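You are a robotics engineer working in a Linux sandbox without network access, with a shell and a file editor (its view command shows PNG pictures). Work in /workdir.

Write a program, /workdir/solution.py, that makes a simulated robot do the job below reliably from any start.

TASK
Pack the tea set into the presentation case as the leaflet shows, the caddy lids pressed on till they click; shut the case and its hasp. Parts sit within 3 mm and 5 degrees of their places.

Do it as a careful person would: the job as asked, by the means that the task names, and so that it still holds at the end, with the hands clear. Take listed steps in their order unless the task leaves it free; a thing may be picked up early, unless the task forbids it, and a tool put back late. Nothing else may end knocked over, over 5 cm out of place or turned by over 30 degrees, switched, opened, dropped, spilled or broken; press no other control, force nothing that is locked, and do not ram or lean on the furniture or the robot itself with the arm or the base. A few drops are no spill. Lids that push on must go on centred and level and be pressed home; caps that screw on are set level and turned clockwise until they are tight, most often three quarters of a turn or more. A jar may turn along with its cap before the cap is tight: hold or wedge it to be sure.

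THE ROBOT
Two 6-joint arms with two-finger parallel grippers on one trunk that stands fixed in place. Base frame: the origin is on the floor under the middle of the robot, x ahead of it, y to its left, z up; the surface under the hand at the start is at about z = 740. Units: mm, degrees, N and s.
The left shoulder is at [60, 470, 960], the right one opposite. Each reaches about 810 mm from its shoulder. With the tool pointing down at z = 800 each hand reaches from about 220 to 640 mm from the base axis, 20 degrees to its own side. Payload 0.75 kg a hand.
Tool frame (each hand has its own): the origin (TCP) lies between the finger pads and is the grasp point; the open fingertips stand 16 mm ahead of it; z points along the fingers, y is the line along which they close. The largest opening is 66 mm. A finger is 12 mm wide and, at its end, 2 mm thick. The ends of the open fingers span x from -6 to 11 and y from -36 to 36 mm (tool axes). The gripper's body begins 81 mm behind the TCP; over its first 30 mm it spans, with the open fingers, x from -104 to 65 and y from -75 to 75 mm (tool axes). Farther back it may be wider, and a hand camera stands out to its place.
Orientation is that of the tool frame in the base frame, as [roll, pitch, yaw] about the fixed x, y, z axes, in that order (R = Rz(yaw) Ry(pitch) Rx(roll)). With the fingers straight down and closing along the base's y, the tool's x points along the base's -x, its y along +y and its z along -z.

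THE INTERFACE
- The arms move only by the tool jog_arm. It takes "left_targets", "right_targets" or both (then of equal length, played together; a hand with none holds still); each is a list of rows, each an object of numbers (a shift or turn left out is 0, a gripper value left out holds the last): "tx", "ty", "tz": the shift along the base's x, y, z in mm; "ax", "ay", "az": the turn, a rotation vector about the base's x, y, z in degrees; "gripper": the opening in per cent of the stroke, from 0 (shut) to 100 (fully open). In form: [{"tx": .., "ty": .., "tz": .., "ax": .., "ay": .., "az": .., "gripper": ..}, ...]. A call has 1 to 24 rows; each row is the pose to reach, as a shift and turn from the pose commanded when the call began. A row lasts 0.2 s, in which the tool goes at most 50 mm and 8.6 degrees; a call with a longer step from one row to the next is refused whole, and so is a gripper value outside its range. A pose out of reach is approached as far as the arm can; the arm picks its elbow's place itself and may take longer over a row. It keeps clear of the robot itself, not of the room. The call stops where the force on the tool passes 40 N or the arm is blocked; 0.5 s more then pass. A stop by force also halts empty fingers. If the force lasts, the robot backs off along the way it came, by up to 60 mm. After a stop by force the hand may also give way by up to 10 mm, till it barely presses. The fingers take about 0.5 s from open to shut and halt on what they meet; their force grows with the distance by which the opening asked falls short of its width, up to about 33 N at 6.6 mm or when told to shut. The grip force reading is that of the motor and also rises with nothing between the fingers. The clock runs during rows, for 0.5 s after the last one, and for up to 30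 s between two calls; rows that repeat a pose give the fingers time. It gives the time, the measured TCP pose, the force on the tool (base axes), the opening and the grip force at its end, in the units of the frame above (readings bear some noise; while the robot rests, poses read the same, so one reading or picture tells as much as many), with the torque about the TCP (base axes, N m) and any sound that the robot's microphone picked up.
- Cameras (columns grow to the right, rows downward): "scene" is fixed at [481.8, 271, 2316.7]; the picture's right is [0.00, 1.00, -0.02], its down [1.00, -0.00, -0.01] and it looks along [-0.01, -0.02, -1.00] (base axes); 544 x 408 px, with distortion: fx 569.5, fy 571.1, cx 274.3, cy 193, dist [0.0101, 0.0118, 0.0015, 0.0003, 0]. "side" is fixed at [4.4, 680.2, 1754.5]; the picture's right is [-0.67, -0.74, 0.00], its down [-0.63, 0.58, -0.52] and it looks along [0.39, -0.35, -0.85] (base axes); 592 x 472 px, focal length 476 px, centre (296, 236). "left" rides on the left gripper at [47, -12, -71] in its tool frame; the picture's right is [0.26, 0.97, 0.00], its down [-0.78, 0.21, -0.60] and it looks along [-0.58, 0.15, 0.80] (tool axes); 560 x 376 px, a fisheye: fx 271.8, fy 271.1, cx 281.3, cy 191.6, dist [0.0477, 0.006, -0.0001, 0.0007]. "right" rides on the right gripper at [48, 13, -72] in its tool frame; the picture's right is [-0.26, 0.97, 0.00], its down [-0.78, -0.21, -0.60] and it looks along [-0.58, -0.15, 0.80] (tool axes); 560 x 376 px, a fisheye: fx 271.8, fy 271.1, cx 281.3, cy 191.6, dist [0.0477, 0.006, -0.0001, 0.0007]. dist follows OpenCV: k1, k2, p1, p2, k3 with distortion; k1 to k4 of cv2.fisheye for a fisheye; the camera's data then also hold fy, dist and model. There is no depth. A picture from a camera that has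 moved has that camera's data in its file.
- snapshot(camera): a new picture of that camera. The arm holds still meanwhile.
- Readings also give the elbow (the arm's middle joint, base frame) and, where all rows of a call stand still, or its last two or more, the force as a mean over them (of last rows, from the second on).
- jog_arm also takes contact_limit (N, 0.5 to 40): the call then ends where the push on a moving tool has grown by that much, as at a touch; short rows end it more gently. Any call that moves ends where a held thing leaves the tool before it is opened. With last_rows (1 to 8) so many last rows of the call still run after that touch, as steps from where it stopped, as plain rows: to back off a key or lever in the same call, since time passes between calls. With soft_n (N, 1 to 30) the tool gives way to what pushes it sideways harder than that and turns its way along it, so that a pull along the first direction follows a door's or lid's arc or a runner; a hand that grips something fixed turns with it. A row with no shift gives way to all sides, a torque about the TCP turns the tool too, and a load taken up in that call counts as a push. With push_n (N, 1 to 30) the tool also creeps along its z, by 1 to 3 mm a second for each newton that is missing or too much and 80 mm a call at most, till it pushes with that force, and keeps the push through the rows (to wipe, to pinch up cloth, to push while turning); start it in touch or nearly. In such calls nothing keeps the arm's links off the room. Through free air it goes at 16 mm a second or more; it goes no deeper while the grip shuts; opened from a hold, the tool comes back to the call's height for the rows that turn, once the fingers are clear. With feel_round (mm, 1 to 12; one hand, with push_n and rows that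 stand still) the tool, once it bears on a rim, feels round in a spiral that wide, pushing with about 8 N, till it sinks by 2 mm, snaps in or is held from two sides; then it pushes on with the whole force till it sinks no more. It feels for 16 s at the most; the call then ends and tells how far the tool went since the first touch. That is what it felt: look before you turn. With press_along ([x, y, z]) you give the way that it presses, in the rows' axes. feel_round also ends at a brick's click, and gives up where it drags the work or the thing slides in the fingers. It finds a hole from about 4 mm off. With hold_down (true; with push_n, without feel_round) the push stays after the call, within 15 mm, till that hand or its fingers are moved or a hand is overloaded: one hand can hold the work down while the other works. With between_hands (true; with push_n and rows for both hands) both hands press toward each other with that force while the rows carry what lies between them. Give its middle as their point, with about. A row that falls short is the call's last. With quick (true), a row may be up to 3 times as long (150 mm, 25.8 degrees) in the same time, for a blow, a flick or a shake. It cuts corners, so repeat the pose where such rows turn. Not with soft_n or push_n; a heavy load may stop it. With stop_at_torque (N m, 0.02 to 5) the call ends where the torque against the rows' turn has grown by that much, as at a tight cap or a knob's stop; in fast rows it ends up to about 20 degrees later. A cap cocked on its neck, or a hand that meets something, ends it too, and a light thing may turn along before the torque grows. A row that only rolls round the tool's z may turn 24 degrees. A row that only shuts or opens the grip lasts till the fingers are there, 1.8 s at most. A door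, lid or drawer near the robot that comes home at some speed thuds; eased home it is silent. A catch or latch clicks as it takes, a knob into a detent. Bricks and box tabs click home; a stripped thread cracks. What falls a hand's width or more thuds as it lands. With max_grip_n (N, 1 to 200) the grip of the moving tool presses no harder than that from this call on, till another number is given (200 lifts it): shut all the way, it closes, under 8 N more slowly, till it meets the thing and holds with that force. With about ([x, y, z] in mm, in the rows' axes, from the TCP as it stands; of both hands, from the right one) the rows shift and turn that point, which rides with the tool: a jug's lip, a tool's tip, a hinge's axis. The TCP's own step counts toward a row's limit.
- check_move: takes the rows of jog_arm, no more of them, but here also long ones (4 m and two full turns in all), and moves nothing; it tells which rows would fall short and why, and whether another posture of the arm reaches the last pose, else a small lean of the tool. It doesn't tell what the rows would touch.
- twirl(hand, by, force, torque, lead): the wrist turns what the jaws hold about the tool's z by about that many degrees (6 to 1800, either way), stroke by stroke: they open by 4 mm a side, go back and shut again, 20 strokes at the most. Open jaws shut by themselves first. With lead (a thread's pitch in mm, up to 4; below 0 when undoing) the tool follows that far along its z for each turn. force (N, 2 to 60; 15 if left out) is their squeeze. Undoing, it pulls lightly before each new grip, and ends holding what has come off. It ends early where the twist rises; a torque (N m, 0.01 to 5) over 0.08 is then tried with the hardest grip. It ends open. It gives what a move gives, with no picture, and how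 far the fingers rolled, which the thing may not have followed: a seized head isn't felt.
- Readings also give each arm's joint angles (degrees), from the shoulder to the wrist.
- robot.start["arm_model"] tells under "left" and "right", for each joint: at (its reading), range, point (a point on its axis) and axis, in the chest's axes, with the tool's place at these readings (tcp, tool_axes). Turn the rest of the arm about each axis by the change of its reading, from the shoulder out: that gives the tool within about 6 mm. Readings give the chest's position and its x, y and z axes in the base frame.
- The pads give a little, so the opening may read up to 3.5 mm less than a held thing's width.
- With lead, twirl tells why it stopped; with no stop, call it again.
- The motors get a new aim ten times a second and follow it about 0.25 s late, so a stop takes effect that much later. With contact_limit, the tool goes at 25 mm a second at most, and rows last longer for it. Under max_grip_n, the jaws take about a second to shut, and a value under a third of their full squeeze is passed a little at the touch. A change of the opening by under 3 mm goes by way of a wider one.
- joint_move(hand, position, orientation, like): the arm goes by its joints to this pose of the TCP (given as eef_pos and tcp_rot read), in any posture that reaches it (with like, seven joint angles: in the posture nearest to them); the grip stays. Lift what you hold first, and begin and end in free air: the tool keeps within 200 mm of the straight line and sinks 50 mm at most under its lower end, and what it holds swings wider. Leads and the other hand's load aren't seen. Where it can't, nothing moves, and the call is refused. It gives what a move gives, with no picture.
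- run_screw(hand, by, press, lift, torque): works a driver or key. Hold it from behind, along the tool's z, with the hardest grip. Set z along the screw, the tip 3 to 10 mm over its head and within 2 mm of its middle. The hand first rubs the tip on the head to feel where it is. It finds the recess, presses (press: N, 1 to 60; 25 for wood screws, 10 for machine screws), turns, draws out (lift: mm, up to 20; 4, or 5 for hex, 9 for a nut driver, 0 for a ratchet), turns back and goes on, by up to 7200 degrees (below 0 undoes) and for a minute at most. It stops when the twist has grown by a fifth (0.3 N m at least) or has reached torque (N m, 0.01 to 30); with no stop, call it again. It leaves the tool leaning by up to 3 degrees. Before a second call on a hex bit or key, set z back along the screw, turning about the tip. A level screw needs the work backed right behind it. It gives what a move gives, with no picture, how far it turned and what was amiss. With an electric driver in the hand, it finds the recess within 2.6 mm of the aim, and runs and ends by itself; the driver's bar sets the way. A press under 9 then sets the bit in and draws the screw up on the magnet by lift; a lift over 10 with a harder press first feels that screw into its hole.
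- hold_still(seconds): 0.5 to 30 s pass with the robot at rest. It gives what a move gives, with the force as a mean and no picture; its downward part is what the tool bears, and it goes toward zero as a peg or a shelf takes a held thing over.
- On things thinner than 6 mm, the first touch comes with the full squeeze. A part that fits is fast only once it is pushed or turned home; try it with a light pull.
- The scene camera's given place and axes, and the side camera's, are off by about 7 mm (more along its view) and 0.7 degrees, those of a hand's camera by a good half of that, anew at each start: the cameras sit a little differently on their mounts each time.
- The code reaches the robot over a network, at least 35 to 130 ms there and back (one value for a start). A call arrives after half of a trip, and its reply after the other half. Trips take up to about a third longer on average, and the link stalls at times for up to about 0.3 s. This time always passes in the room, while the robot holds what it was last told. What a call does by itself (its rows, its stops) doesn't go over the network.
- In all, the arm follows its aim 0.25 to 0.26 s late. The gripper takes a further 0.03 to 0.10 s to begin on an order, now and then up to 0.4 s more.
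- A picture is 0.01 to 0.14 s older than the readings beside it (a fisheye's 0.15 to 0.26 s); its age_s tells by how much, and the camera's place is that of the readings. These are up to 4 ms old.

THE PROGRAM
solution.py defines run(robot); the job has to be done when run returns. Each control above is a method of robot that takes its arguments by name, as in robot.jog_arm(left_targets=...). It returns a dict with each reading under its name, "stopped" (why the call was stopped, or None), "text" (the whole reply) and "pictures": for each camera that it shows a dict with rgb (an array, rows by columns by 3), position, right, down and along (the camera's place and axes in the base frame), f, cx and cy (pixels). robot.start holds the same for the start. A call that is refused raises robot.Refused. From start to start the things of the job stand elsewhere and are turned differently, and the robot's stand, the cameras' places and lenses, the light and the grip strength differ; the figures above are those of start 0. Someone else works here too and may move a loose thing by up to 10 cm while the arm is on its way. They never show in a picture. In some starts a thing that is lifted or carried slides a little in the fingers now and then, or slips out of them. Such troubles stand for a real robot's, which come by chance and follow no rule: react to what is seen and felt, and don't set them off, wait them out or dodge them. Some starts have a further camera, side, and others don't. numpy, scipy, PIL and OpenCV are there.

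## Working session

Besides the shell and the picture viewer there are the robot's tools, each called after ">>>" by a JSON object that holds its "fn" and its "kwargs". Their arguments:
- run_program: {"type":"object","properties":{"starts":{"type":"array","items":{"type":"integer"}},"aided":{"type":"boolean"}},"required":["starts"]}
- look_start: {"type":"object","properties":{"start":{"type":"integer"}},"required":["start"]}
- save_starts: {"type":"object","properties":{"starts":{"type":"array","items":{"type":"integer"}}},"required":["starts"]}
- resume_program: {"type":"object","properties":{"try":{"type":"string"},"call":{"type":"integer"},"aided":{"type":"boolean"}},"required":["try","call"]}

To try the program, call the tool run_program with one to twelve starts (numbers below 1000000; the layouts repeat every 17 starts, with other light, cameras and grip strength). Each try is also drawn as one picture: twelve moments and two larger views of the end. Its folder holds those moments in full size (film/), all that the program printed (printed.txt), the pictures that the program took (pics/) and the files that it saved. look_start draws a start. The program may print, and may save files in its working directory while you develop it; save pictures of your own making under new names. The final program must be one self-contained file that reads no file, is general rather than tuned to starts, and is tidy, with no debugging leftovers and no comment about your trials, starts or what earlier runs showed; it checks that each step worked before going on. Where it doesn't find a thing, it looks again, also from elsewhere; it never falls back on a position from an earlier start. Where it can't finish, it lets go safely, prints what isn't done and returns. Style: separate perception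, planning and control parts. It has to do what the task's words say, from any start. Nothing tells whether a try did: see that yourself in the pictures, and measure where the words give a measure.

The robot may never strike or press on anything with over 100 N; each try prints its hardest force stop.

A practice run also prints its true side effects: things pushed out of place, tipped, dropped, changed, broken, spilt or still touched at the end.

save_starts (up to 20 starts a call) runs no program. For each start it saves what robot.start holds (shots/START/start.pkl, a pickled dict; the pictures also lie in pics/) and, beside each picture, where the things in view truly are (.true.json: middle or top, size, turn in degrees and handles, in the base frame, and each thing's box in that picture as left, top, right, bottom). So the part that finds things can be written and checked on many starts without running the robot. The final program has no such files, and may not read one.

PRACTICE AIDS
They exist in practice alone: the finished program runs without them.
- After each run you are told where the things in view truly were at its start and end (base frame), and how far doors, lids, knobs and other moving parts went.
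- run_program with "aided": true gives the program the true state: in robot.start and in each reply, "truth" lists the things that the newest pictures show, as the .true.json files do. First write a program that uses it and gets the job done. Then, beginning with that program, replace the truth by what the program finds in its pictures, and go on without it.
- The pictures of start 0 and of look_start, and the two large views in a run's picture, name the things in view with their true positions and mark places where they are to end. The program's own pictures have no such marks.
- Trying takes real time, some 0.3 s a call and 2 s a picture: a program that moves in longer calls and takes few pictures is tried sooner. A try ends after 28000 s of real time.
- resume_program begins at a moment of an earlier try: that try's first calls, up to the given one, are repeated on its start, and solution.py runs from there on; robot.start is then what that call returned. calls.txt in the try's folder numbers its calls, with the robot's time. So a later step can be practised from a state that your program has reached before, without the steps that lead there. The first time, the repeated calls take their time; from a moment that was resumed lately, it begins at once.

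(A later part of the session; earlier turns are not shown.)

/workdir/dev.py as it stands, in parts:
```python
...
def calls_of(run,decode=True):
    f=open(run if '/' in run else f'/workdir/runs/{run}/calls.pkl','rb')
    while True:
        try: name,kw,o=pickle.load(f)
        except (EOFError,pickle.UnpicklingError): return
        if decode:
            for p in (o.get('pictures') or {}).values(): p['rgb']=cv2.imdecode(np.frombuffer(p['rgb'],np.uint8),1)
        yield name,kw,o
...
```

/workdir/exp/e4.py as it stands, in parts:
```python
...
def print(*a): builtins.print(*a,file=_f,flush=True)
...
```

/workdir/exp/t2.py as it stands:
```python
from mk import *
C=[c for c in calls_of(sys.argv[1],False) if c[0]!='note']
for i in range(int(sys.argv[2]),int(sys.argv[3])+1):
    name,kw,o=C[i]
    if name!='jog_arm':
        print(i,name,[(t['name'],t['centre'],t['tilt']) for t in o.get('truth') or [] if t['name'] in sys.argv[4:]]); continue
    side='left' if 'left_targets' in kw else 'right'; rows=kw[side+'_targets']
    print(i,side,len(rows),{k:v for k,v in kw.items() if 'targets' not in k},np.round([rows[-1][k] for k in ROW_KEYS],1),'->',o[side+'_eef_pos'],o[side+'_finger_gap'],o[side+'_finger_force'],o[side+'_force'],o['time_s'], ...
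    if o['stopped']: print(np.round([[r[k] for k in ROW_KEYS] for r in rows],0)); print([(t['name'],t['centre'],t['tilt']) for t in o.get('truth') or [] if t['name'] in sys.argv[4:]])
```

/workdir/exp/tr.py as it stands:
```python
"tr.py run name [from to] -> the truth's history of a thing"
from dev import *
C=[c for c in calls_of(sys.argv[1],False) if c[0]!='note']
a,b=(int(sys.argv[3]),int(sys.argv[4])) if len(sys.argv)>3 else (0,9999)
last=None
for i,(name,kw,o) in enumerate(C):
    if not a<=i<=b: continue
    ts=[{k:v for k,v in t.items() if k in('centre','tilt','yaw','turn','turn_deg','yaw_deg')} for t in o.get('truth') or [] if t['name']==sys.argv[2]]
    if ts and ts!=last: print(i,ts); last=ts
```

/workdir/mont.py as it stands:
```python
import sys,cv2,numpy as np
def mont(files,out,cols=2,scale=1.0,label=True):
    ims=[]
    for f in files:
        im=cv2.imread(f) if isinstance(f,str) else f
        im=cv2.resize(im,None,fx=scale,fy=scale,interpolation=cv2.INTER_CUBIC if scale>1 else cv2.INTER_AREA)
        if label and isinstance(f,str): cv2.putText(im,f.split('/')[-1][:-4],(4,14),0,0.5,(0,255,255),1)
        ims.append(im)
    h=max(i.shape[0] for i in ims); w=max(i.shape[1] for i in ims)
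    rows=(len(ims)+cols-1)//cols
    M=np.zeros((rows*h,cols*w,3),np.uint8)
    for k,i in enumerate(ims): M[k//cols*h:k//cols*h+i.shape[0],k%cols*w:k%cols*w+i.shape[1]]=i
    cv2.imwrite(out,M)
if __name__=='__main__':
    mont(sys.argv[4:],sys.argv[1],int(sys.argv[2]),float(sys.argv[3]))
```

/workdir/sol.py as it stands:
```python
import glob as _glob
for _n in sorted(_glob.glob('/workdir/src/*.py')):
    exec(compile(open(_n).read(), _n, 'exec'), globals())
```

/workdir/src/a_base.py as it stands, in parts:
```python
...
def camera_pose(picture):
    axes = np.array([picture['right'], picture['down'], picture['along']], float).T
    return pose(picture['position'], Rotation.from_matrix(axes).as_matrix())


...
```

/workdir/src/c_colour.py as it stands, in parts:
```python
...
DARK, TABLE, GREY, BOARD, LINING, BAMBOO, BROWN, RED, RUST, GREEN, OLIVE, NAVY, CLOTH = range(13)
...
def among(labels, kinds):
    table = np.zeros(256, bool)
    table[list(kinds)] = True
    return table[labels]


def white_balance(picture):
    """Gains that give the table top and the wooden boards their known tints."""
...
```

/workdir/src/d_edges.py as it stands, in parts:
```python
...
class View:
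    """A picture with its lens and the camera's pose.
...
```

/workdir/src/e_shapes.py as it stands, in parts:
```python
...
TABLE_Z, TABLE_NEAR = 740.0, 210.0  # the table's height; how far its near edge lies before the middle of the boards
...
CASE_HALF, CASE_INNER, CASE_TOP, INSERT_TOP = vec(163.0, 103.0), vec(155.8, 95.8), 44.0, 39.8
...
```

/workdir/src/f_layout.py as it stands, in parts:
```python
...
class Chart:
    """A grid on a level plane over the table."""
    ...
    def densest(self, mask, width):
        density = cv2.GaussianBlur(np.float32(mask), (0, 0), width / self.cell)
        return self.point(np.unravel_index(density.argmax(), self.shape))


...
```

View /workdir/runs/038_start49/film.png

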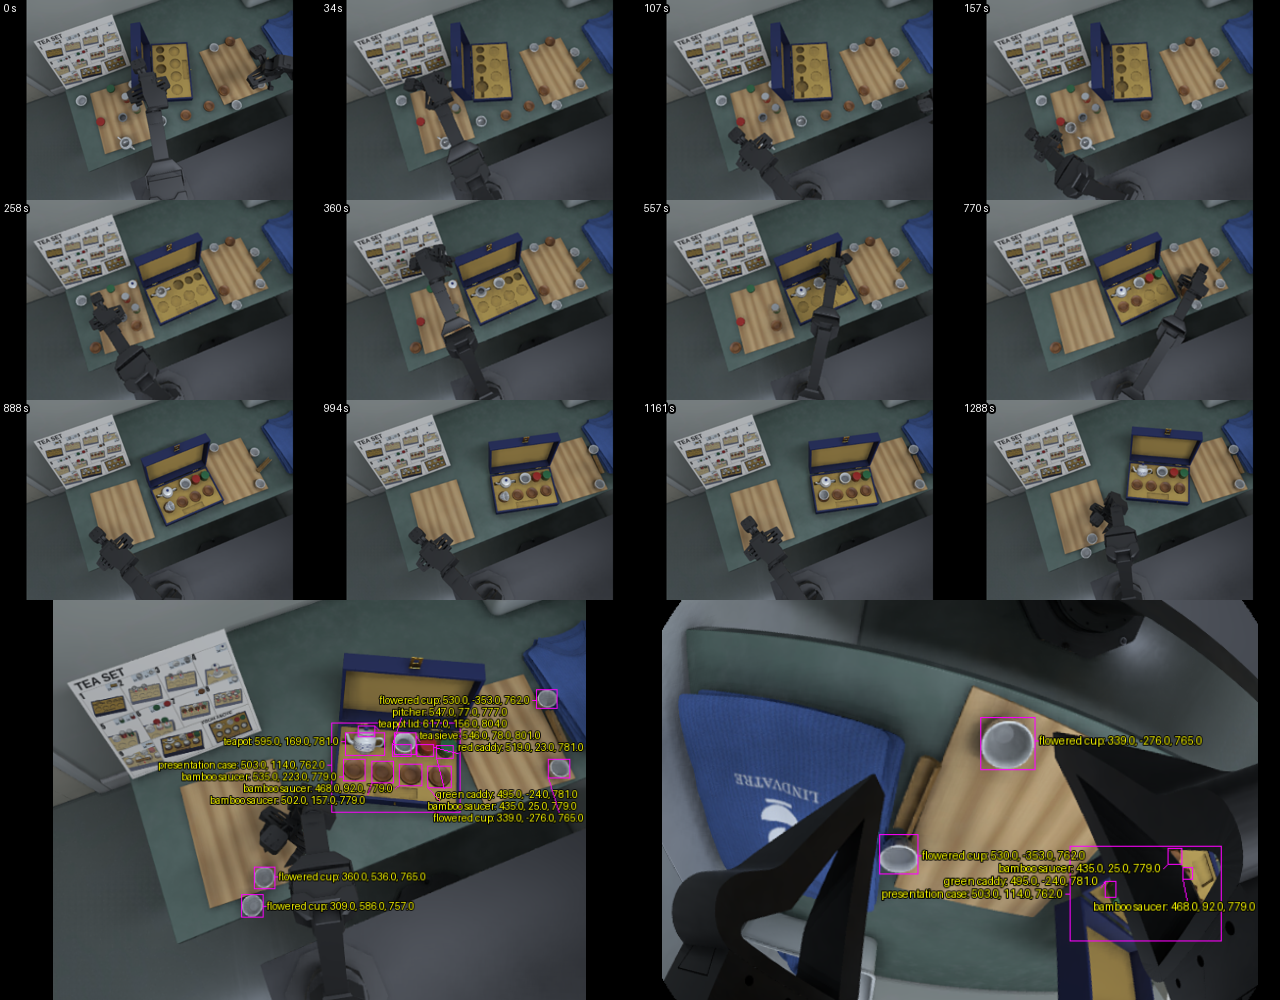

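```bash
cd /workdir; grep -n "case seen\|^   case \[\| haul\| way " runs/038_start49/log.txt | cut -c1-200 | head -30; cat src/f_layout.py; cat exp/pic.py
```

```text
2:   case seen [(68456, 100.0)]
3:   case seen [(89184, 100.0)]
7: way [(622.0, 218.0, -19), (565.0, 219.0, -19), (508.0, 220.0, -19), (494.0, 221.0, -37), (494.0, 221.0, -60), (494.0, 221.0, -84)] ['saucer', 'saucer', 'pitcher', 'green caddy']
18: way [(623.0, 218.0, -19), (566.0, 219.0, -19), (508.0, 220.0, -19), (494.0, 220.0, -37), (494.0, 220.0, -60), (494.0, 220.0, -84)] ['saucer', 'saucer', 'green caddy']
29: way [(623.0, 217.0, -19), (566.0, 218.0, -19), (508.0, 220.0, -19), (494.0, 220.0, -37), (494.0, 220.0, -60), (494.0, 220.0, -84)] ['saucer', 'green caddy']
40: way [(624.0, 217.0, -19), (568.0, 213.0, -19), (526.0, 210.0, -25), (526.0, 210.0, -49), (526.0, 210.0, -72), (514.0, 212.0, -90)] []
41: haul left 48.300000000000004 [-108.   -78.9] lean 0 23 1.29
46:   case seen [(99536, 100.0)]
47:   case [480.9 223.4] -88.06282620279256 slip [1.7 0.7 0.  0.  0.  0.7]
114:   way [ 0.4  0.9 -0. ] [7.9 8.1]
130:   way [ 0.8  0.7 -0. ] [7.5 8.5]
146:   way [ 0.7  0.7 -0. ] [7.5 8.5]
152:   way [ 0.8  0.7 -0. ] [7.5 8.5]
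169:   way [ 0.8  0.7 -0. ] [7.5 8.5]
187:   way [ 0.8  0.7 -0. ] [7.5 8.5]
203:   way [-0.3  1.  -0. ] [-999.2    7.2]
218:   way [-0.3  1.  -0. ] [-999.2    7.2]
233:   way [-0.4 -0.9  0. ] [8.1 7.9]
249:   way [ 0.5 -0.9  0. ] [    8.9 -1000.9]
264:   way [ 0.9 -0.3  0. ] [9. 7.]
278:   way [ 0.9 -0.4  0. ] [9. 7.]
304:   way [ 0.8  0.6 -0. ] [8.3 7.7]
318:   way [ 0.8 -0.6  0. ] [9. 7.]
344:   case seen [(28432, 100.0)]
346:!! trouble: the left arm was held up on its way 
347:   case seen [(29056, 100.0)]
366:!! trouble: the left arm finds no free way 
367:   case seen [(28944, 100.0)]
380:!! trouble: the left arm was held up on its way 
381:   case seen [(27624, 100.0)]

# ======================================================================
# Perception: the table, the boards and the case in the overhead picture
# ======================================================================

class Chart:
    """A grid on a level plane over the table."""
    low, cell, shape = vec(120.0, -1000.0), 4.0, (230, 500)

    def __init__(self, view, height):
        self.view, self.height = view, height
        self.points = self.point(np.moveaxis(np.indices(self.shape), 0, -1))
        self.labels = sample(view.labels, view.project(self.points), GREY, cv2.INTER_NEAREST)

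    def point(self, index):
        xy = self.low + self.cell * np.asarray(index)
        return np.concatenate([xy, np.full(xy.shape[:-1] + (1,), self.height)], -1)

    def stencil(self, centre, size, shapes):
        """Paints convex shapes, given as (points, label), as they would show in a square of the chart."""
        canvas = np.full((2 * size + 1,) * 2, TABLE, np.uint8)
        eye = self.view.eye
        for points, label in shapes:
            flat = eye + (points - eye) * ((self.height - eye[2]) / (points[:, 2] - eye[2]))[:, None]
            cells = np.round((flat - centre)[:, 1::-1] / self.cell + size).astype(np.int32)
            cv2.fillConvexPoly(canvas, cv2.convexHull(cells), int(label))
        return canvas

    def search(self, near, reach, yaws, size, shapes, worth):
        """The pose near a point at which the shapes agree best; worth[painted label] scores each seen label."""
        reach = int(reach / self.cell)
        index = np.round((near[:2] - self.low) / self.cell).astype(int)
        centre = self.point(index)
        margin = size + reach
        seen = np.pad(self.labels, margin, constant_values=GREY)[
            index[0]:index[0] + 2 * margin + 1, index[1]:index[1] + 2 * margin + 1]
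        gain = {label: np.float32([scores.get(k, 0.0) for k in range(CLOTH + 1)])[seen]
                for label, scores in worth.items()}
        best = (-np.inf, None)
        for yaw in yaws:
            T = pose([centre[0], centre[1], TABLE_Z], turn_z(yaw))
            painted = self.stencil(centre, size, shapes(T))
            total = sum(cv2.matchTemplate(gain[label], np.float32(painted == label), cv2.TM_CCORR) for label in gain)
            shift = np.array(np.unravel_index(total.argmax(), total.shape)) - reach
            if total.max() > best[0]:
                best = (total.max(), shifted(T, np.r_[shift * self.cell, 0.0]))
        return best[1], best[0] * self.cell ** 2

    def densest(self, mask, width):
        density = cv2.GaussianBlur(np.float32(mask), (0, 0), width / self.cell)
        return self.point(np.unravel_index(density.argmax(), self.shape))


def spot_case(view, yaws, lid_angles):
    """The case's rough pose and the angle of its lid, from among those given, in an overhead view; or None."""
    chart = Chart(view, TABLE_Z + INSERT_TOP)

    def shapes(T, lid_angle):
        lid = T @ lid_pose(lid_angle)
        painted = [(apply(T, box_points(*CASE_BOX)), NAVY),
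                   (apply(T, box_points(vec(*-CASE_INNER, INSERT_TOP), vec(*CASE_INNER, INSERT_TOP))), LINING),
                   (apply(lid, box_points(*LID_BOX)), NAVY)]
        if apply(inverse(lid), view.eye)[2] < CASE_TOP:
            painted.append((apply(lid, box_points(vec(*-CASE_INNER, CASE_TOP), vec(*CASE_INNER, CASE_TOP))), BAMBOO))
        return painted

    outside = {TABLE: -1.0, BOARD: -0.5}
    worth = {NAVY: {NAVY: 1.0, LINING: -1.0, **outside}, LINING: {LINING: 1.0, NAVY: -1.0, **outside},
             BAMBOO: {LINING: 0.5, NAVY: 0.5, **outside}}
    near = chart.densest(cv2.erode(np.uint8(among(chart.labels, (LINING, NAVY))), np.ones((5, 5))), 90.0)
    fits = []
    for angle in lid_angles:
        T, score = chart.search(near, 160.0, yaws, 85, lambda T: shapes(T, angle), worth)
        T, score = chart.search(T[:3, 3], 24.0, heading(T[:3, 0]) + np.arange(-7, 8), 85, lambda T: shapes(T, angle), worth)
        fits.append((score, T, angle))
    say('   case seen', [(round(f[0]), f[2]) for f in fits])  #DEV
    score, T, angle = max(fits, key=lambda fit: fit[0])
    return (T, angle) if score > 15000 else None


def spot_boards(view):
    """Rough poses of the wooden boards in an overhead view, the left one first."""
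    chart = Chart(view, TABLE_Z + BOARD_THICK)
    corners = box_points(vec(*-BOARD_HALF, BOARD_THICK), vec(*BOARD_HALF, BOARD_THICK))
    wood = cv2.erode(np.uint8(chart.labels == BOARD), np.ones((5, 5)))
    boards = []
    for _ in range(2):
        near, yaws = chart.densest(wood, 80.0), np.arange(-40, 41, 4)
        for reach in (100.0, 16.0):
            T, score = chart.search(near, reach, yaws, 60, lambda T: [(apply(T, corners), BOARD)],
                                    {BOARD: {BOARD: 1.0, TABLE: -2.0}})
            near, yaws = T[:3, 3], heading(T[:3, 0]) + np.arange(-3, 3.1, 0.5)
        wood[np.all(np.abs(apply(inverse(T), chart.points)[..., :2]) < BOARD_HALF + 60, -1)] = 0
        if score > 15000:
            boards.append(T)
    return sorted(boards, key=lambda T: -T[1, 3])


def spot_leaflet(view):
    """The corners of the largest bright, grey patch on the table in an overhead view, or None."""
    chart = Chart(view, TABLE_Z)
    brightness = sample(view.image @ np.float32(BRIGHTER), view.project(chart.points))
    table = np.median(brightness[chart.labels == TABLE])
    paper = np.uint8((chart.labels == GREY) & (brightness > 1.35 * table) & (chart.points[..., 0] > 550))
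    paper = cv2.morphologyEx(cv2.morphologyEx(paper, cv2.MORPH_CLOSE, np.ones((3, 3))), cv2.MORPH_OPEN, np.ones((3, 3)))
    contours = cv2.findContours(paper, cv2.RETR_EXTERNAL, cv2.CHAIN_APPROX_SIMPLE)[0]
    hulls = [cv2.convexHull(contour) for contour in contours]
    hulls = [hull for hull in hulls if cv2.contourArea(hull) * chart.cell ** 2 > 25000]
    if not hulls:
        return None
    return chart.point(cv2.approxPolyDP(max(hulls, key=cv2.contourArea), 2.0, True)[:, 0, ::-1])
"pic.py run:n ... -> the pictures of those calls"
from dev import *
from mont import mont
ims=[]; cols=2; sc=1.0
for a in sys.argv[1:]:
    if a.startswith('c='): cols=int(a[2:]); continue
    if a.startswith('s='): sc=float(a[2:]); continue
    run,ns=a.split(':'); C=[c for c in calls_of(run,False) if c[0]!='note']
    for n in ns.split(','):
        for p in C[int(n)][2]['pictures'].values():
            im=np.ascontiguousarray(cv2.imdecode(np.frombuffer(p['rgb'],np.uint8),1)[...,::-1]); cv2.putText(im,run+':'+n,(2,12),0,.45,(0,255,255)); ims.append(im)
mont(ims,'v/a.png',cols,sc)
```

```bash
cd /workdir; cat src/c_colour.py; cat src/h_eyes.py | head -70; cat > exp/oh.py <<'EOF'
"oh.py run:n.. -> overhead pictures with labels"
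from mk import *
from mont import mont
PAL=np.uint8([(128,128,128),(0,90,90),(230,180,130),(255,255,0),(0,0,160),(120,60,0),(255,0,0),(200,100,50),(0,255,0),(100,130,0),(20,20,20),(255,160,0),(0,160,255),(255,0,255)])
def rgb(p): return cv2.imdecode(np.frombuffer(p['rgb'],np.uint8),1) if isinstance(p['rgb'],bytes) else p['rgb']
def overheads(run):
    C=[c for c in calls_of(run,False) if c[0]!='note']
    p0=dict(C[0][2]['pictures']['scene']); p0['rgb']=rgb(p0); g=white_balance(p0)
    for n,c in enumerate(C):
        p=(c[2].get('pictures') or {}).get('scene')
        if p: p=dict(p,rgb=rgb(p)); yield n,View(p,camera_pose(p0),g),c[2].get('truth')
if __name__=='__main__':
    ims=[]
    for a in sys.argv[1:]:
        run,ns=a.split(':'); ns=[int(n) for n in ns.split(',')]
        V=list(overheads(run)); print([n for n,_,_ in V])
        for want in ns:
            n,v,_=min(V,key=lambda x:abs(x[0]-want))
            ims+=[np.uint8(np.clip(v.image*1.5,0,255))[100:330,100:480],PAL[v.labels][100:330,100:480]]
    mont(ims,'v/a.png',2,1.6)
EOF
./py exp/oh.py 038_start49:130,525
```

```text
# ======================================================================
# Perception: materials, told apart by their tint (log of red and of blue over green)
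# ======================================================================

DARK, TABLE, GREY, BOARD, LINING, BAMBOO, BROWN, RED, RUST, GREEN, OLIVE, NAVY, CLOTH = range(13)

TINT_STREAKS = [
    (TABLE, (-0.22, -0.06), (-0.14, -0.04)), (GREY, (-0.04, 0.0), (0.04, -0.10)),
    (GREY, (-0.03, 0.0), (-0.03, 0.14)), (BOARD, (0.13, -0.25), (0.215, -0.37)),
    (LINING, (0.16, -0.52), (0.36, -1.30)), (BAMBOO, (0.24, -0.46), (0.37, -0.70)),
    (BROWN, (0.26, -0.16), (0.42, -0.52)), (BROWN, (0.42, -0.52), (0.54, -0.90)),
    (RED, (0.50, -0.02), (1.40, -0.08)), (RUST, (0.65, -0.38), (1.20, -0.42)),
    (GREEN, (-0.38, -0.24), (-0.95, -0.47)), (OLIVE, (-0.12, -0.52), (-0.60, -0.54)),
    (NAVY, (-0.07, 0.33), (-0.22, 0.65)), (CLOTH, (-0.27, 0.44), (-0.55, 0.70))]
TINT_STEP, TINT_SPAN = 0.01, 1.6


def material_table():
    axis = np.arange(-TINT_SPAN, TINT_SPAN, TINT_STEP) + TINT_STEP / 2
    tints = np.stack(np.meshgrid(axis, axis, indexing='ij'), -1)
    distances = []
    for _, a, b in TINT_STREAKS:
        a, b = vec(*a), vec(*b)
        along = np.clip((tints - a) @ (b - a) / norm(b - a) ** 2, 0, 1)
        distances.append(np.linalg.norm(tints - a - along[..., None] * (b - a), axis=-1))
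    return np.array([streak[0] for streak in TINT_STREAKS], np.uint8)[np.argmin(distances, 0)]


MATERIAL_OF_TINT = material_table()


def tint_cells(image):
    level = np.log(cv2.GaussianBlur(image, (0, 0), 0.5) + 3)
    cells = (level[..., [0, 2]] - level[..., [1]] + TINT_SPAN) / TINT_STEP
    return np.clip(cells, 0, len(MATERIAL_OF_TINT) - 1).astype(int)


def materials(image):
    cells = tint_cells(image)
    return np.where(image.max(2) < 16, DARK, MATERIAL_OF_TINT[cells[..., 0], cells[..., 1]]).astype(np.uint8)


def among(labels, kinds):
    table = np.zeros(256, bool)
    table[list(kinds)] = True
    return table[labels]


def white_balance(picture):
    """Gains that give the table top and the wooden boards their known tints."""
    image = np.asarray(picture['rgb'])[..., :3].astype(np.float32)
    cells = tint_cells(image)[image.max(2) > 45]
    counts = np.zeros(MATERIAL_OF_TINT.shape)
    np.add.at(counts, (cells[:, 0], cells[:, 1]), 1)
    counts = cv2.GaussianBlur(counts, (0, 0), 1.5)
    span = 18

    def around(tint):
        i, j = (round((t + TINT_SPAN) / TINT_STEP) for t in tint)
        return counts[i - span:i + span + 1, j - span:j + span + 1]

    both = around((-0.17, -0.05)) * (around((0.17, -0.32)) + 0.1 * around((0.18, -0.6)))
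    i, j = np.unravel_index(both.argmax(), both.shape)
    return np.exp(-vec(i - span + 0.5, 0, j - span + 0.5) * TINT_STEP)

# ======================================================================
# Perception: taking pictures, and keeping the calibration up to date with each
# ======================================================================

def cube_grid(reach, step):
    axis = np.arange(-reach, reach + 1e-6, step)
    return np.stack(np.meshgrid(axis, axis, axis), -1).reshape(-1, 3)


def paint(mask, view, polygon, steps=6):
    corners = np.concatenate([np.linspace(a, b, steps, endpoint=False)
                              for a, b in zip(polygon, np.roll(polygon, -1, 0))])
    cv2.fillPoly(mask, [np.round(np.clip(view.project(corners), -2000, 2000)).astype(np.int32)], 1)


def paint_hull(mask, view, points):
    pixels = view.project(points[apply(view.to_camera, points)[:, 2] > 5.0])
    if len(pixels) > 2:
        cv2.fillConvexPoly(mask, cv2.convexHull(np.round(np.clip(pixels, -2000, 2000)).astype(np.int32)), 1)


def grown(mask, pixels):
    return cv2.dilate(mask, np.ones((2 * pixels + 1,) * 2, np.uint8))


def finger_mask(view, tool, gap):
    mask = np.zeros_like(view.hidden)
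    for sign in (1, -1):
        paint(mask, view, apply(tool, on_finger(FINGER_SILHOUETTE, sign, gap)))
    return grown(mask, 3)


def camera_seat(view, gap):
    """Where a hand's camera sits in the tool's frame, from a view of the fingers that is placed in that frame."""
    shifts = cube_grid(15.0, 1.5)
    edges = finger_outline(gap)[::2]
    brightness = view.image @ np.float32(BRIGHTER)
    pixels, normals = view.project(edges.point + shifts[:, None]), view.trace(edges)[1]
    outer, inner = sample(brightness, pixels + 4 * normals), sample(brightness, pixels - 4 * normals)
    merit = np.mean(np.clip(np.log((outer + 10) / (inner + 10)), -0.5, 0.7) - np.clip(inner - 60, 0, 40) / 60, 1)
    fits = []
    for _ in range(4):
        shift = shifts[merit.argmax()]
        merit[np.linalg.norm(shifts - shift, axis=1) < 4] = -np.inf
        fits.append(refine(lambda eye: finger_outline(gap), [(view, view.hidden)], pose(shift),
                           spread(4, 4, 4, 0.05, 0.05, 0.05), (6, 4, 3, 2), pose()))
    return view.eye - max(fits, key=lambda fit: fit.agreeing).T[:3, 3]


def rough_turns(view, world):
    """The turns of the camera, about its own axes, that best lay the landmarks on their materials."""
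    probes = []
    for name, T in world.landmarks().items():
        edges = world.landmark_outline(name, apply(inverse(T), view.eye))
        sides = [(-10.0, BOARD, True), (10.0, TABLE, True)]
        if name == 'case':
            edges, sides = edges[edges.change[:, 2] > 0.5], [(-8.0, LINING, True), (14.0, LINING, False)]
        probes += [(p, label, there) for offset, label, there in sides
                   for p in apply(T, edges.point + offset * edges.outward)]
    points, labels, there = map(np.array, zip(*probes))
    turns = cube_grid(10.0, 2.0)
    pixels = view.lens.project(apply(view.to_camera, points) @ Rotation.from_rotvec(turns, degrees=True).as_matrix())
    seen = sample(np.where(view.hidden > 0, DARK, view.labels).astype(np.uint8), pixels, DARK, cv2.INTER_NEAREST)
    votes = np.sum(np.where((seen == labels) == there, 1.0, -1.0) * among(seen, (TABLE, BOARD, LINING, NAVY)), 1)
    for _ in range(4):
        best = turns[votes.argmax()]
        votes[np.linalg.norm(turns - best, axis=1) < 3.0] = -np.inf
        yield best
[0, 3, 109, 526, 538, 574, 594, 611, 672, 727]
```

View /workdir/v/a.png

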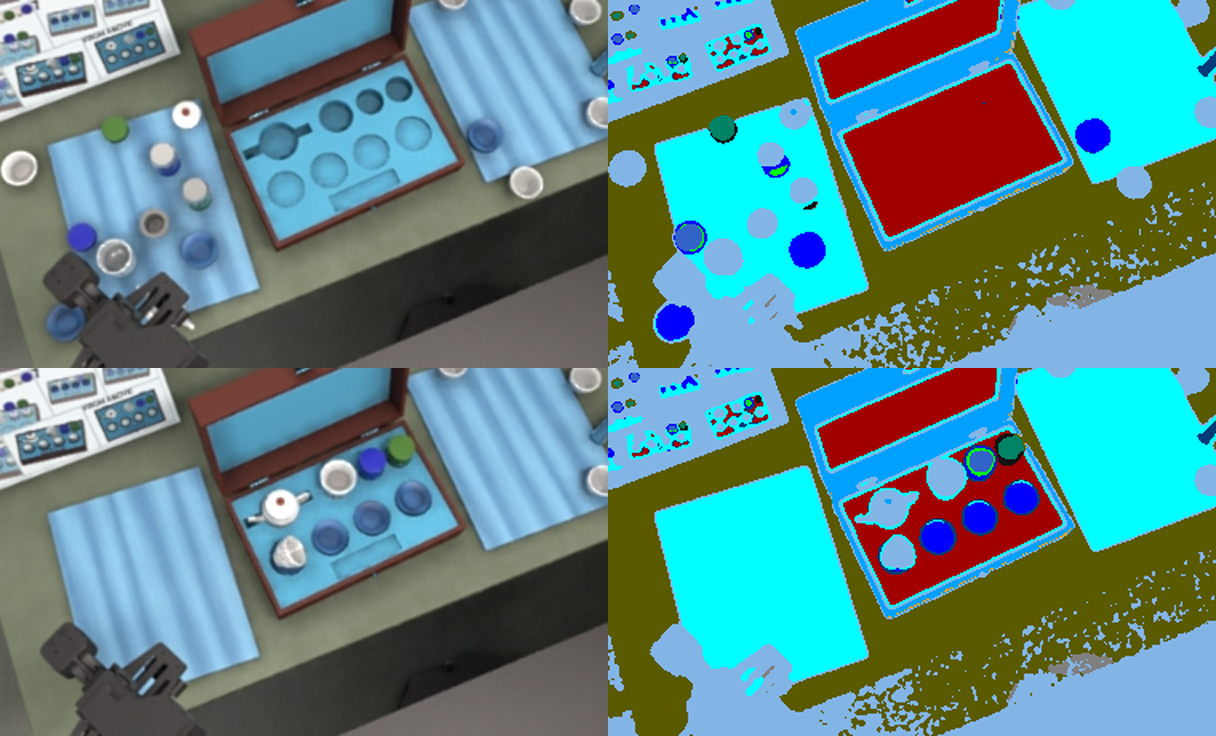

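```bash
cd /workdir; cat > exp/q.py <<'EOF'
from oh import *
for n,v,tr in overheads('038_start49'):
    chart = Chart(v, TABLE_Z + INSERT_TOP)
    near = chart.densest(cv2.erode(np.uint8(among(chart.labels, (LINING, NAVY))), np.ones((5, 5))), 90.0)
    print(n,near,[(t['centre'],t['yaw']) for t in tr if 'case' in t['name']])
EOF
./py exp/q.py; cat exp/js.py; cat exp/nv.py; grep -h "case seen" runs/02[5]*/log.txt runs/03[148]*/log.txt | sed 's/.*seen//' | awk '{print NF}' | sort | uniq -c; grep -h "case seen" runs/02[5]*/log.txt runs/03[148]*/log.txt | awk 'NF>4' | cut -c1-150 | head -30;  ./py exp/nv.py 038_start49 505 507 521 523 full
```

```text
0 [656.  204.  779.8] [([622.0, 218.0, 762.0], -19.0)]
3 [632.  236.  779.8] [([622.0, 218.0, 762.0], -19.0)]
109 [520.  220.  779.8] [([477.0, 226.0, 762.0], -88.0)]
526 [672.  216.  779.8] [([479.0, 224.0, 762.0], -86.0)]
538 [652.  184.  779.8] [([462.0, 198.0, 762.0], -88.0)]
574 [652.  184.  779.8] [([462.0, 198.0, 762.0], -88.0)]
594 [648.   36.  779.8] [([456.0, 104.0, 762.0], -103.0)]
611 [648.   36.  779.8] [([456.0, 104.0, 762.0], -103.0)]
672 [652.   36.  779.8] [([457.0, 104.0, 762.0], -104.0)]
727 [692.    4.  779.8] [([503.0, 114.0, 762.0], -117.0)]
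import re,glob,sys,collections,numpy as np
D=collections.defaultdict(list); H=collections.defaultdict(list)
for f in sorted(glob.glob('runs/*/log.txt')):
    if f.split('/')[1]<sys.argv[1]: continue
    name=None
    for l in open(f):
        m=re.match(r'\s+(left|held|hover) #(\d+) (.*?) merit (\S+) d \[(.*?)\]',l)
        if m:
            name=m[3]; merit=float(m[4])
            if m[1]!='left': H[(name,m[1])].append([merit]+[float(x) for x in m[5].split()])
        m=re.match(r'\s+judged \[(.*?)\] tilt (\S+)',l)
        if m: D[name].append([float(x) for x in m[1].split()]+[float(m[2]),merit])
np.set_printoptions(precision=1,suppress=True,linewidth=220)
for k,v in D.items():
    v=np.array(v); print(k,len(v),'lat',np.sort(np.hypot(v[:,0],v[:,1]))[-6:],'z',np.percentile(v[:,2],[0,25,50,75,90,100]),'tilt',np.sort(v[:,3])[-5:],'merit %.2f %.2f'%(v[:,4].min(),np.median(v[:,4])))
for k,v in sorted(H.items()):
    v=np.array(v); print(k,len(v),'merit %.2f %.2f'%(np.percentile(v[:,0],10),np.median(v[:,0])),'mean',v[:,1:4].mean(0),'sd',v[:,1:].std(0))
"views of a run's notes: nv.py run n1 n2 ... [full] [half=..]"
from mk import *
from mont import mont
S={s.name:s for s in TEA_SET}
def notes(run):
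    pic=None; out=[]; start=None
    for name,kw,o in calls_of(run,False):
        if name=='start': start=o
        if name=='snapshot': pic=(kw['camera'],o['pictures'][kw['camera']]); tr=o.get('truth')
        if name=='note' and kw['kind']=='view': out.append(dict(kw,pic=pic[1],side=pic[0],truth=tr))
    G={}
    for side in SIDES:
        p=start['pictures'].get(side) if start.get('pictures') else None
        G[side]=white_balance(dict(p,rgb=cv2.imdecode(np.frombuffer(p['rgb'],np.uint8),1))) if p and start['time_s']==0 else np.ones(3)
    for n in out: n['gains']=n.get('gains',G[n['side']])
    return out
def view_of(n):
    p=dict(n['pic'],rgb=cv2.imdecode(np.frombuffer(n['pic']['rgb'],np.uint8),1)); v=View(p,n['cam'],n['gains']); v.hidden=np.unpackbits(n['hidden']).reshape(376,560); return v
def agree(shape,T,v,half=45,n=300,label='',reach=3):
    p=apply(T,shape.middle); e=shape.outline(apply(inverse(T),v.eye)).placed(T); m=v.match(e,reach,v.hidden); P=e.point[m.visible]; miss=m.misses(v,P)
    im=crop(v,p,half,n,(),None); _,pr=gaze(None or vars(sys.modules['sol']),v,p,half,n)
    for u,f,d in zip(pr(P),m.found,miss): cv2.circle(im,(int(u[0]*4),int(u[1]*4)),5,(0,0,255) if not f else (0,255,0) if abs(d)<.9 else (255,100,0) if d>0 else (0,220,255),-1,cv2.LINE_AA,2)
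    cv2.putText(im,label,(2,12),0,.45,(255,255,255)); return im
if __name__=='__main__':
    N={n['n']:n for n in notes(sys.argv[1])}; ims=[]; full='full' in sys.argv
    for a in sys.argv[2:]:
        if not a.isdigit(): continue
        n=N[int(a)]; v=view_of(n); sh=S[n['shape']]; lab='%s %s %.2f'%(a,n['what'],n['merit'])
        if full:
            im=draw(v,[(apply(n['T'],sh.outline(apply(inverse(n['T']),v.eye)).point),(0,0,255))],1.0); cv2.putText(im,lab,(2,12),0,.45,(255,255,255)); ims.append(im)
        else: ims.append(agree(sh,n['T'],v,max(45,sh.span+8),label=lab))
    mont(ims,'v/a.png',3 if full else 5,1)
     18 12
    128 2
   case seen [(65048, 0.0), (45760, 45.0), (22416, 60.0), (-2384, 75.0), (-23296, 88.0), (-24208, 100.0)]
   case seen [(71728, 0.0), (17088, 45.0), (-5056, 60.0), (-32768, 75.0), (-23680, 88.0), (-19456, 100.0)]
   case seen [(63792, 0.0), (49880, 45.0), (32744, 60.0), (7304, 75.0), (-9888, 88.0), (-25936, 100.0)]
   case seen [(69976, 0.0), (33264, 45.0), (16408, 60.0), (-4800, 75.0), (-22536, 88.0), (-14432, 100.0)]
   case seen [(72024, 0.0), (21704, 45.0), (-64, 60.0), (-32920, 75.0), (-23320, 88.0), (-21200, 100.0)]
   case seen [(70792, 0.0), (24808, 45.0), (2392, 60.0), (-34848, 75.0), (-24920, 88.0), (-21352, 100.0)]
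   case seen [(70848, 0.0), (23656, 45.0), (1352, 60.0), (-33384, 75.0), (-26976, 88.0), (-26904, 100.0)]
   case seen [(70424, 0.0), (21152, 45.0), (-344, 60.0), (-31752, 75.0), (-22720, 88.0), (-17872, 100.0)]
   case seen [(66528, 0.0), (60584, 45.0), (48176, 60.0), (28248, 75.0), (12160, 88.0), (-7832, 100.0)]
   case seen [(65040, 0.0), (36616, 45.0), (12096, 60.0), (-13664, 75.0), (-33648, 88.0), (-25200, 100.0)]
   case seen [(66888, 0.0), (61888, 45.0), (48656, 60.0), (25024, 75.0), (7712, 88.0), (-8216, 100.0)]
   case seen [(73264, 0.0), (18568, 45.0), (-6824, 60.0), (-35824, 75.0), (-26704, 88.0), (-25544, 100.0)]
   case seen [(67088, 0.0), (29432, 45.0), (2696, 60.0), (-19128, 75.0), (-28464, 88.0), (-19136, 100.0)]
   case seen [(67152, 0.0), (37880, 45.0), (13968, 60.0), (-11592, 75.0), (-29256, 88.0), (-22032, 100.0)]
   case seen [(69056, 0.0), (36672, 45.0), (17080, 60.0), (-2256, 75.0), (-28096, 88.0), (-21832, 100.0)]
   case seen [(66928, 0.0), (45888, 45.0), (22504, 60.0), (-2864, 75.0), (-24184, 88.0), (-25080, 100.0)]
   case seen [(65280, 0.0), (50088, 45.0), (30640, 60.0), (5128, 75.0), (-28904, 88.0), (-25424, 100.0)]
   case seen [(71240, 0.0), (35216, 45.0), (16432, 60.0), (-840, 75.0), (-25416, 88.0), (-16376, 100.0)]
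```

View /workdir/v/a.png

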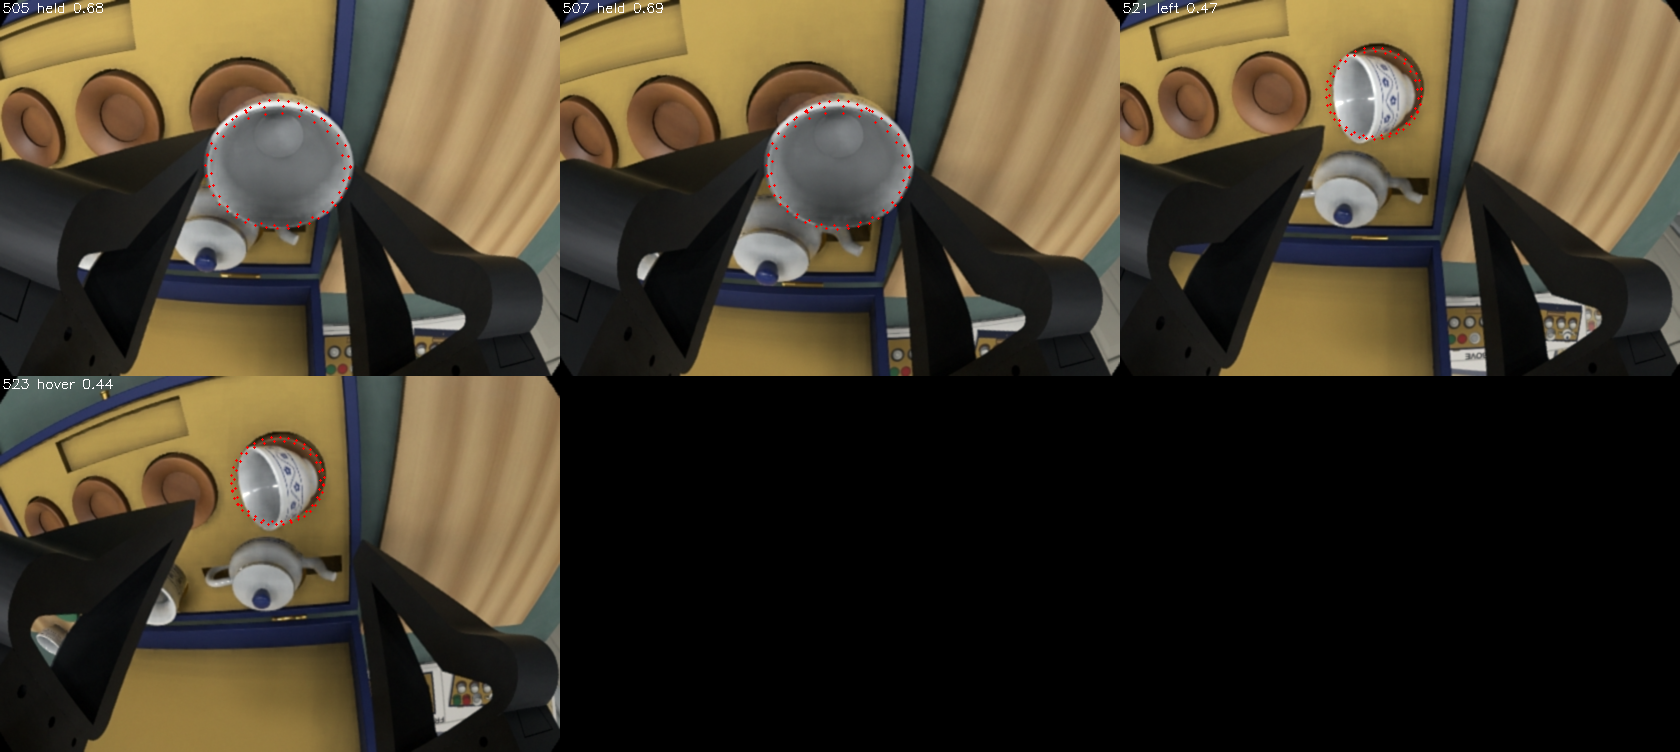

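```bash
cd /workdir; ./py exp/tr.py 038_start49 "presentation case" 100 530; ./py exp/t2.py 038_start49 495 521 | cut -c1-200; grep -n "held\|left #\|hover" runs/038_start49/log.txt | sed -n '60,112p' | awk '{print $2,$3,$4,$5,$(NF-5),$(NF-4),$(NF-3),$(NF-2),$(NF-1),$NF}' | tail -22
```

```text
100 [{'centre': [622.0, 218.0, 762.0], 'yaw': -19.0, 'tilt': 0}]
102 [{'centre': [526.0, 219.0, 762.0], 'yaw': -45.0, 'tilt': 0}]
103 [{'centre': [483.0, 228.0, 762.0], 'yaw': -87.0, 'tilt': 0}]
104 [{'centre': [477.0, 226.0, 762.0], 'yaw': -88.0, 'tilt': 0}]
105 [{'centre': [477.0, 226.0, 763.0], 'yaw': -88.0, 'tilt': 0}]
106 [{'centre': [477.0, 226.0, 762.0], 'yaw': -88.0, 'tilt': 0}]
351 [{'centre': [480.0, 226.0, 762.0], 'yaw': -87.0, 'tilt': 0}]
417 [{'centre': [479.0, 224.0, 762.0], 'yaw': -86.0, 'tilt': 0}]
495 snapshot []
496 left 8 {} [-147.5 -134.7  -36.1    2.6    2.2  -25.1] -> [321.4, -21.2, 840.2] 62.8 0.0 [-7.0, 12.0, -0.7] 823.7  
497 snapshot []
498 left 4 {} [  3.5   4.7 -49.7   0.6   0.2   0.9] -> [324.7, -17.6, 792.7] 62.8 0.0 [-1.6, 3.3, 2.3] 826.8  
499 snapshot []
500 left 4 {} [  1.9  -3.5 -12.5  -0.5  -0.3  -0.3] -> [325.7, -18.9, 778.4] 62.8 0.0 [-6.6, 11.8, 3.2] 829.7  
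501 left 2 {} [ 0.2 -0.6  7.8 -0.3 -0.4  0.1] -> [325.9, -18.8, 778.4] 62.8 0.1 [4.0, -6.3, -0.3] 830.7  
502 left 1 {'max_grip_n': 12.0} [0. 0. 0. 0. 0. 0.] -> [325.7, -16.8, 777.4] 47.6 9.8 [-0.4, 0.3, 0.0] 832.7  
503 left 4 {} [ 1.4 -0.5 34.4 -0.7 -0.4  0. ] -> [325.4, -16.9, 801.1] 47.6 9.9 [2.3, -3.3, -6.7] 834.1  
504 left 20 {} [122.8 375.1  16.3   1.7   2.3  51.5] -> [452.6, 352.2, 842.9] 47.3 9.6 [1.6, -0.1, 3.6] 838.8  
505 snapshot []
506 left 4 {} [ -1.3  -1.7 -10.3   0.3  -1.1  -0.4] -> [451.5, 350.7, 832.2] 47.3 10.0 [1.3, 0.4, 2.2] 841.5  
507 snapshot []
508 left 3 {} [ 3.1 -1.5 -1.6  0.3  0.5  0. ] -> [450.7, 350.4, 827.9] 47.3 9.8 [-7.4, 2.9, 0.6] 843.7  
509 left 3 {} [ 1.1 -0.3 -0.1 -0.1 -0.3  0. ] -> [451.8, 349.9, 827.6] 47.3 9.6 [-7.6, 2.2, 1.5] 844.9  
510 left 3 {} [-1.3 -0.3  8.  -0.4 -0.7 -0.1] -> [450.6, 350.1, 827.6] 47.3 10.2 [7.2, -1.4, -4.7] 846.1  
511 left 3 {} [ 0.7 -0.3 -7.7  0.3  1.   0. ] -> [450.7, 350.0, 827.5] 47.3 9.9 [-7.0, 2.5, 1.0] 847.3  
512 left 3 {} [ 0.4 -0.1  1.5 -0.1 -0.2 -0. ] -> [450.6, 349.9, 827.8] 47.3 10.4 [-6.1, 2.1, -0.2] 848.5  
513 left 7 {} [ -3.9   1.3 -14.4   0.2   0.6   0. ] -> [452.6, 347.7, 820.8] 46.7 9.6 [0.0, 0.3, 8.6] 851.0  
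514 left 4 {} [ 0.4  1.4 -2.   0.1 -0.   0.1] -> [452.8, 347.7, 820.5] 46.6 10.1 [-1.4, 0.0, 12.9] 852.3  
515 left 3 {} [-1.1  0.3  3.   0.1  0.3 -0. ] -> [452.7, 347.7, 820.4] 46.6 9.7 [3.7, -2.0, 8.0] 853.5  
516 left 3 {} [-0.  0.  0.  0.  0. -0.] -> [452.0, 348.1, 820.4] 46.6 9.3 [-1.3, 0.1, 6.2] 854.7  
517 left 4 {} [ 0.7 -0.3 -3.3 -0.1 -0.3 -0. ] -> [452.8, 348.0, 820.0] 46.7 9.7 [-1.5, 0.6, 11.5] 856.6  
518 left 5 {} [-0.  -0.1 -3.5  0.1 -0.  -0.1] -> [453.9, 347.6, 817.9] 46.4 9.7 [1.6, -2.0, 14.4] 858.1  
519 left 1 {} [0. 0. 0. 0. 0. 0.] -> [454.1, 347.4, 817.5] 57.1 0.1 [-0.5, 0.0, -0.9] 860.0  
520 left 6 {} [ 6.8 -4.8 81.5 -1.  -2.7 -0.1] -> [454.2, 347.1, 880.3] 57.1 0.0 [1.8, 1.0, -5.6] 861.8  
521 snapshot []
held #452 saucer merit tilt 0.6 {'c': '16/31', 'r': '29/30'}
left #457 saucer merit tilt 0.0 {'c': '38/61', 'r': '48/50'}
hover #461 saucer merit tilt 0.0 {'c': '33/59', 'r': '58/59'}
hover #463 saucer merit 0.0 {'c': '10/32', 'r': '43/44'} ['case']
held #469 saucer merit tilt 2.1 {'c': '49/59', 'l': '13/15'}
held #471 saucer merit tilt 0.4 {'c': '36/49', 'l': '15/16'}
left #477 saucer merit {'c': '58/64', 'l': '25/29', 'r': '11/13'}
hover #479 saucer merit 0. -0.3] tilt 0.0 {'l': '10/11'}
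hover #481 saucer merit 0. 0.8] tilt 0.0 {'l': '6/7'}
held #488 saucer merit tilt 1.9 {'c': '34/39', 'r': '27/43'}
held #490 saucer merit tilt 0.1 {'c': '31/36', 'r': '24/39'}
left #495 saucer merit tilt 1.2 {'c': '46/52', 'r': '50/63'}
hover #497 cup merit tilt 0.0 {'c': '31/41', 'r': '53/58'}
hover #499 cup merit tilt 0.0 {'c': '22/30', 'r': '47/51'}
held #505 cup merit tilt 1.1 {'c': '20/44', 'l': '15/23'}
held #507 cup merit tilt 0.8 {'c': '27/37', 'l': '19/20'}
left #521 cup merit tilt 2.4 {'c': '48/62', 'l': '32/39'}
hover #523 cup merit tilt 6.3 {'c': '77/85', 'l': '19/24'}
trouble: the left arm was held up on its way
hover #541 cup merit 0. ] tilt 0.0 {'r': '28/29'}
hover #543 cup merit 0. ] tilt 0.0 {'r': '26/27'}
held #551 cup merit 0.7 0.1] tilt 0.7 {'r': '28/29'}
```

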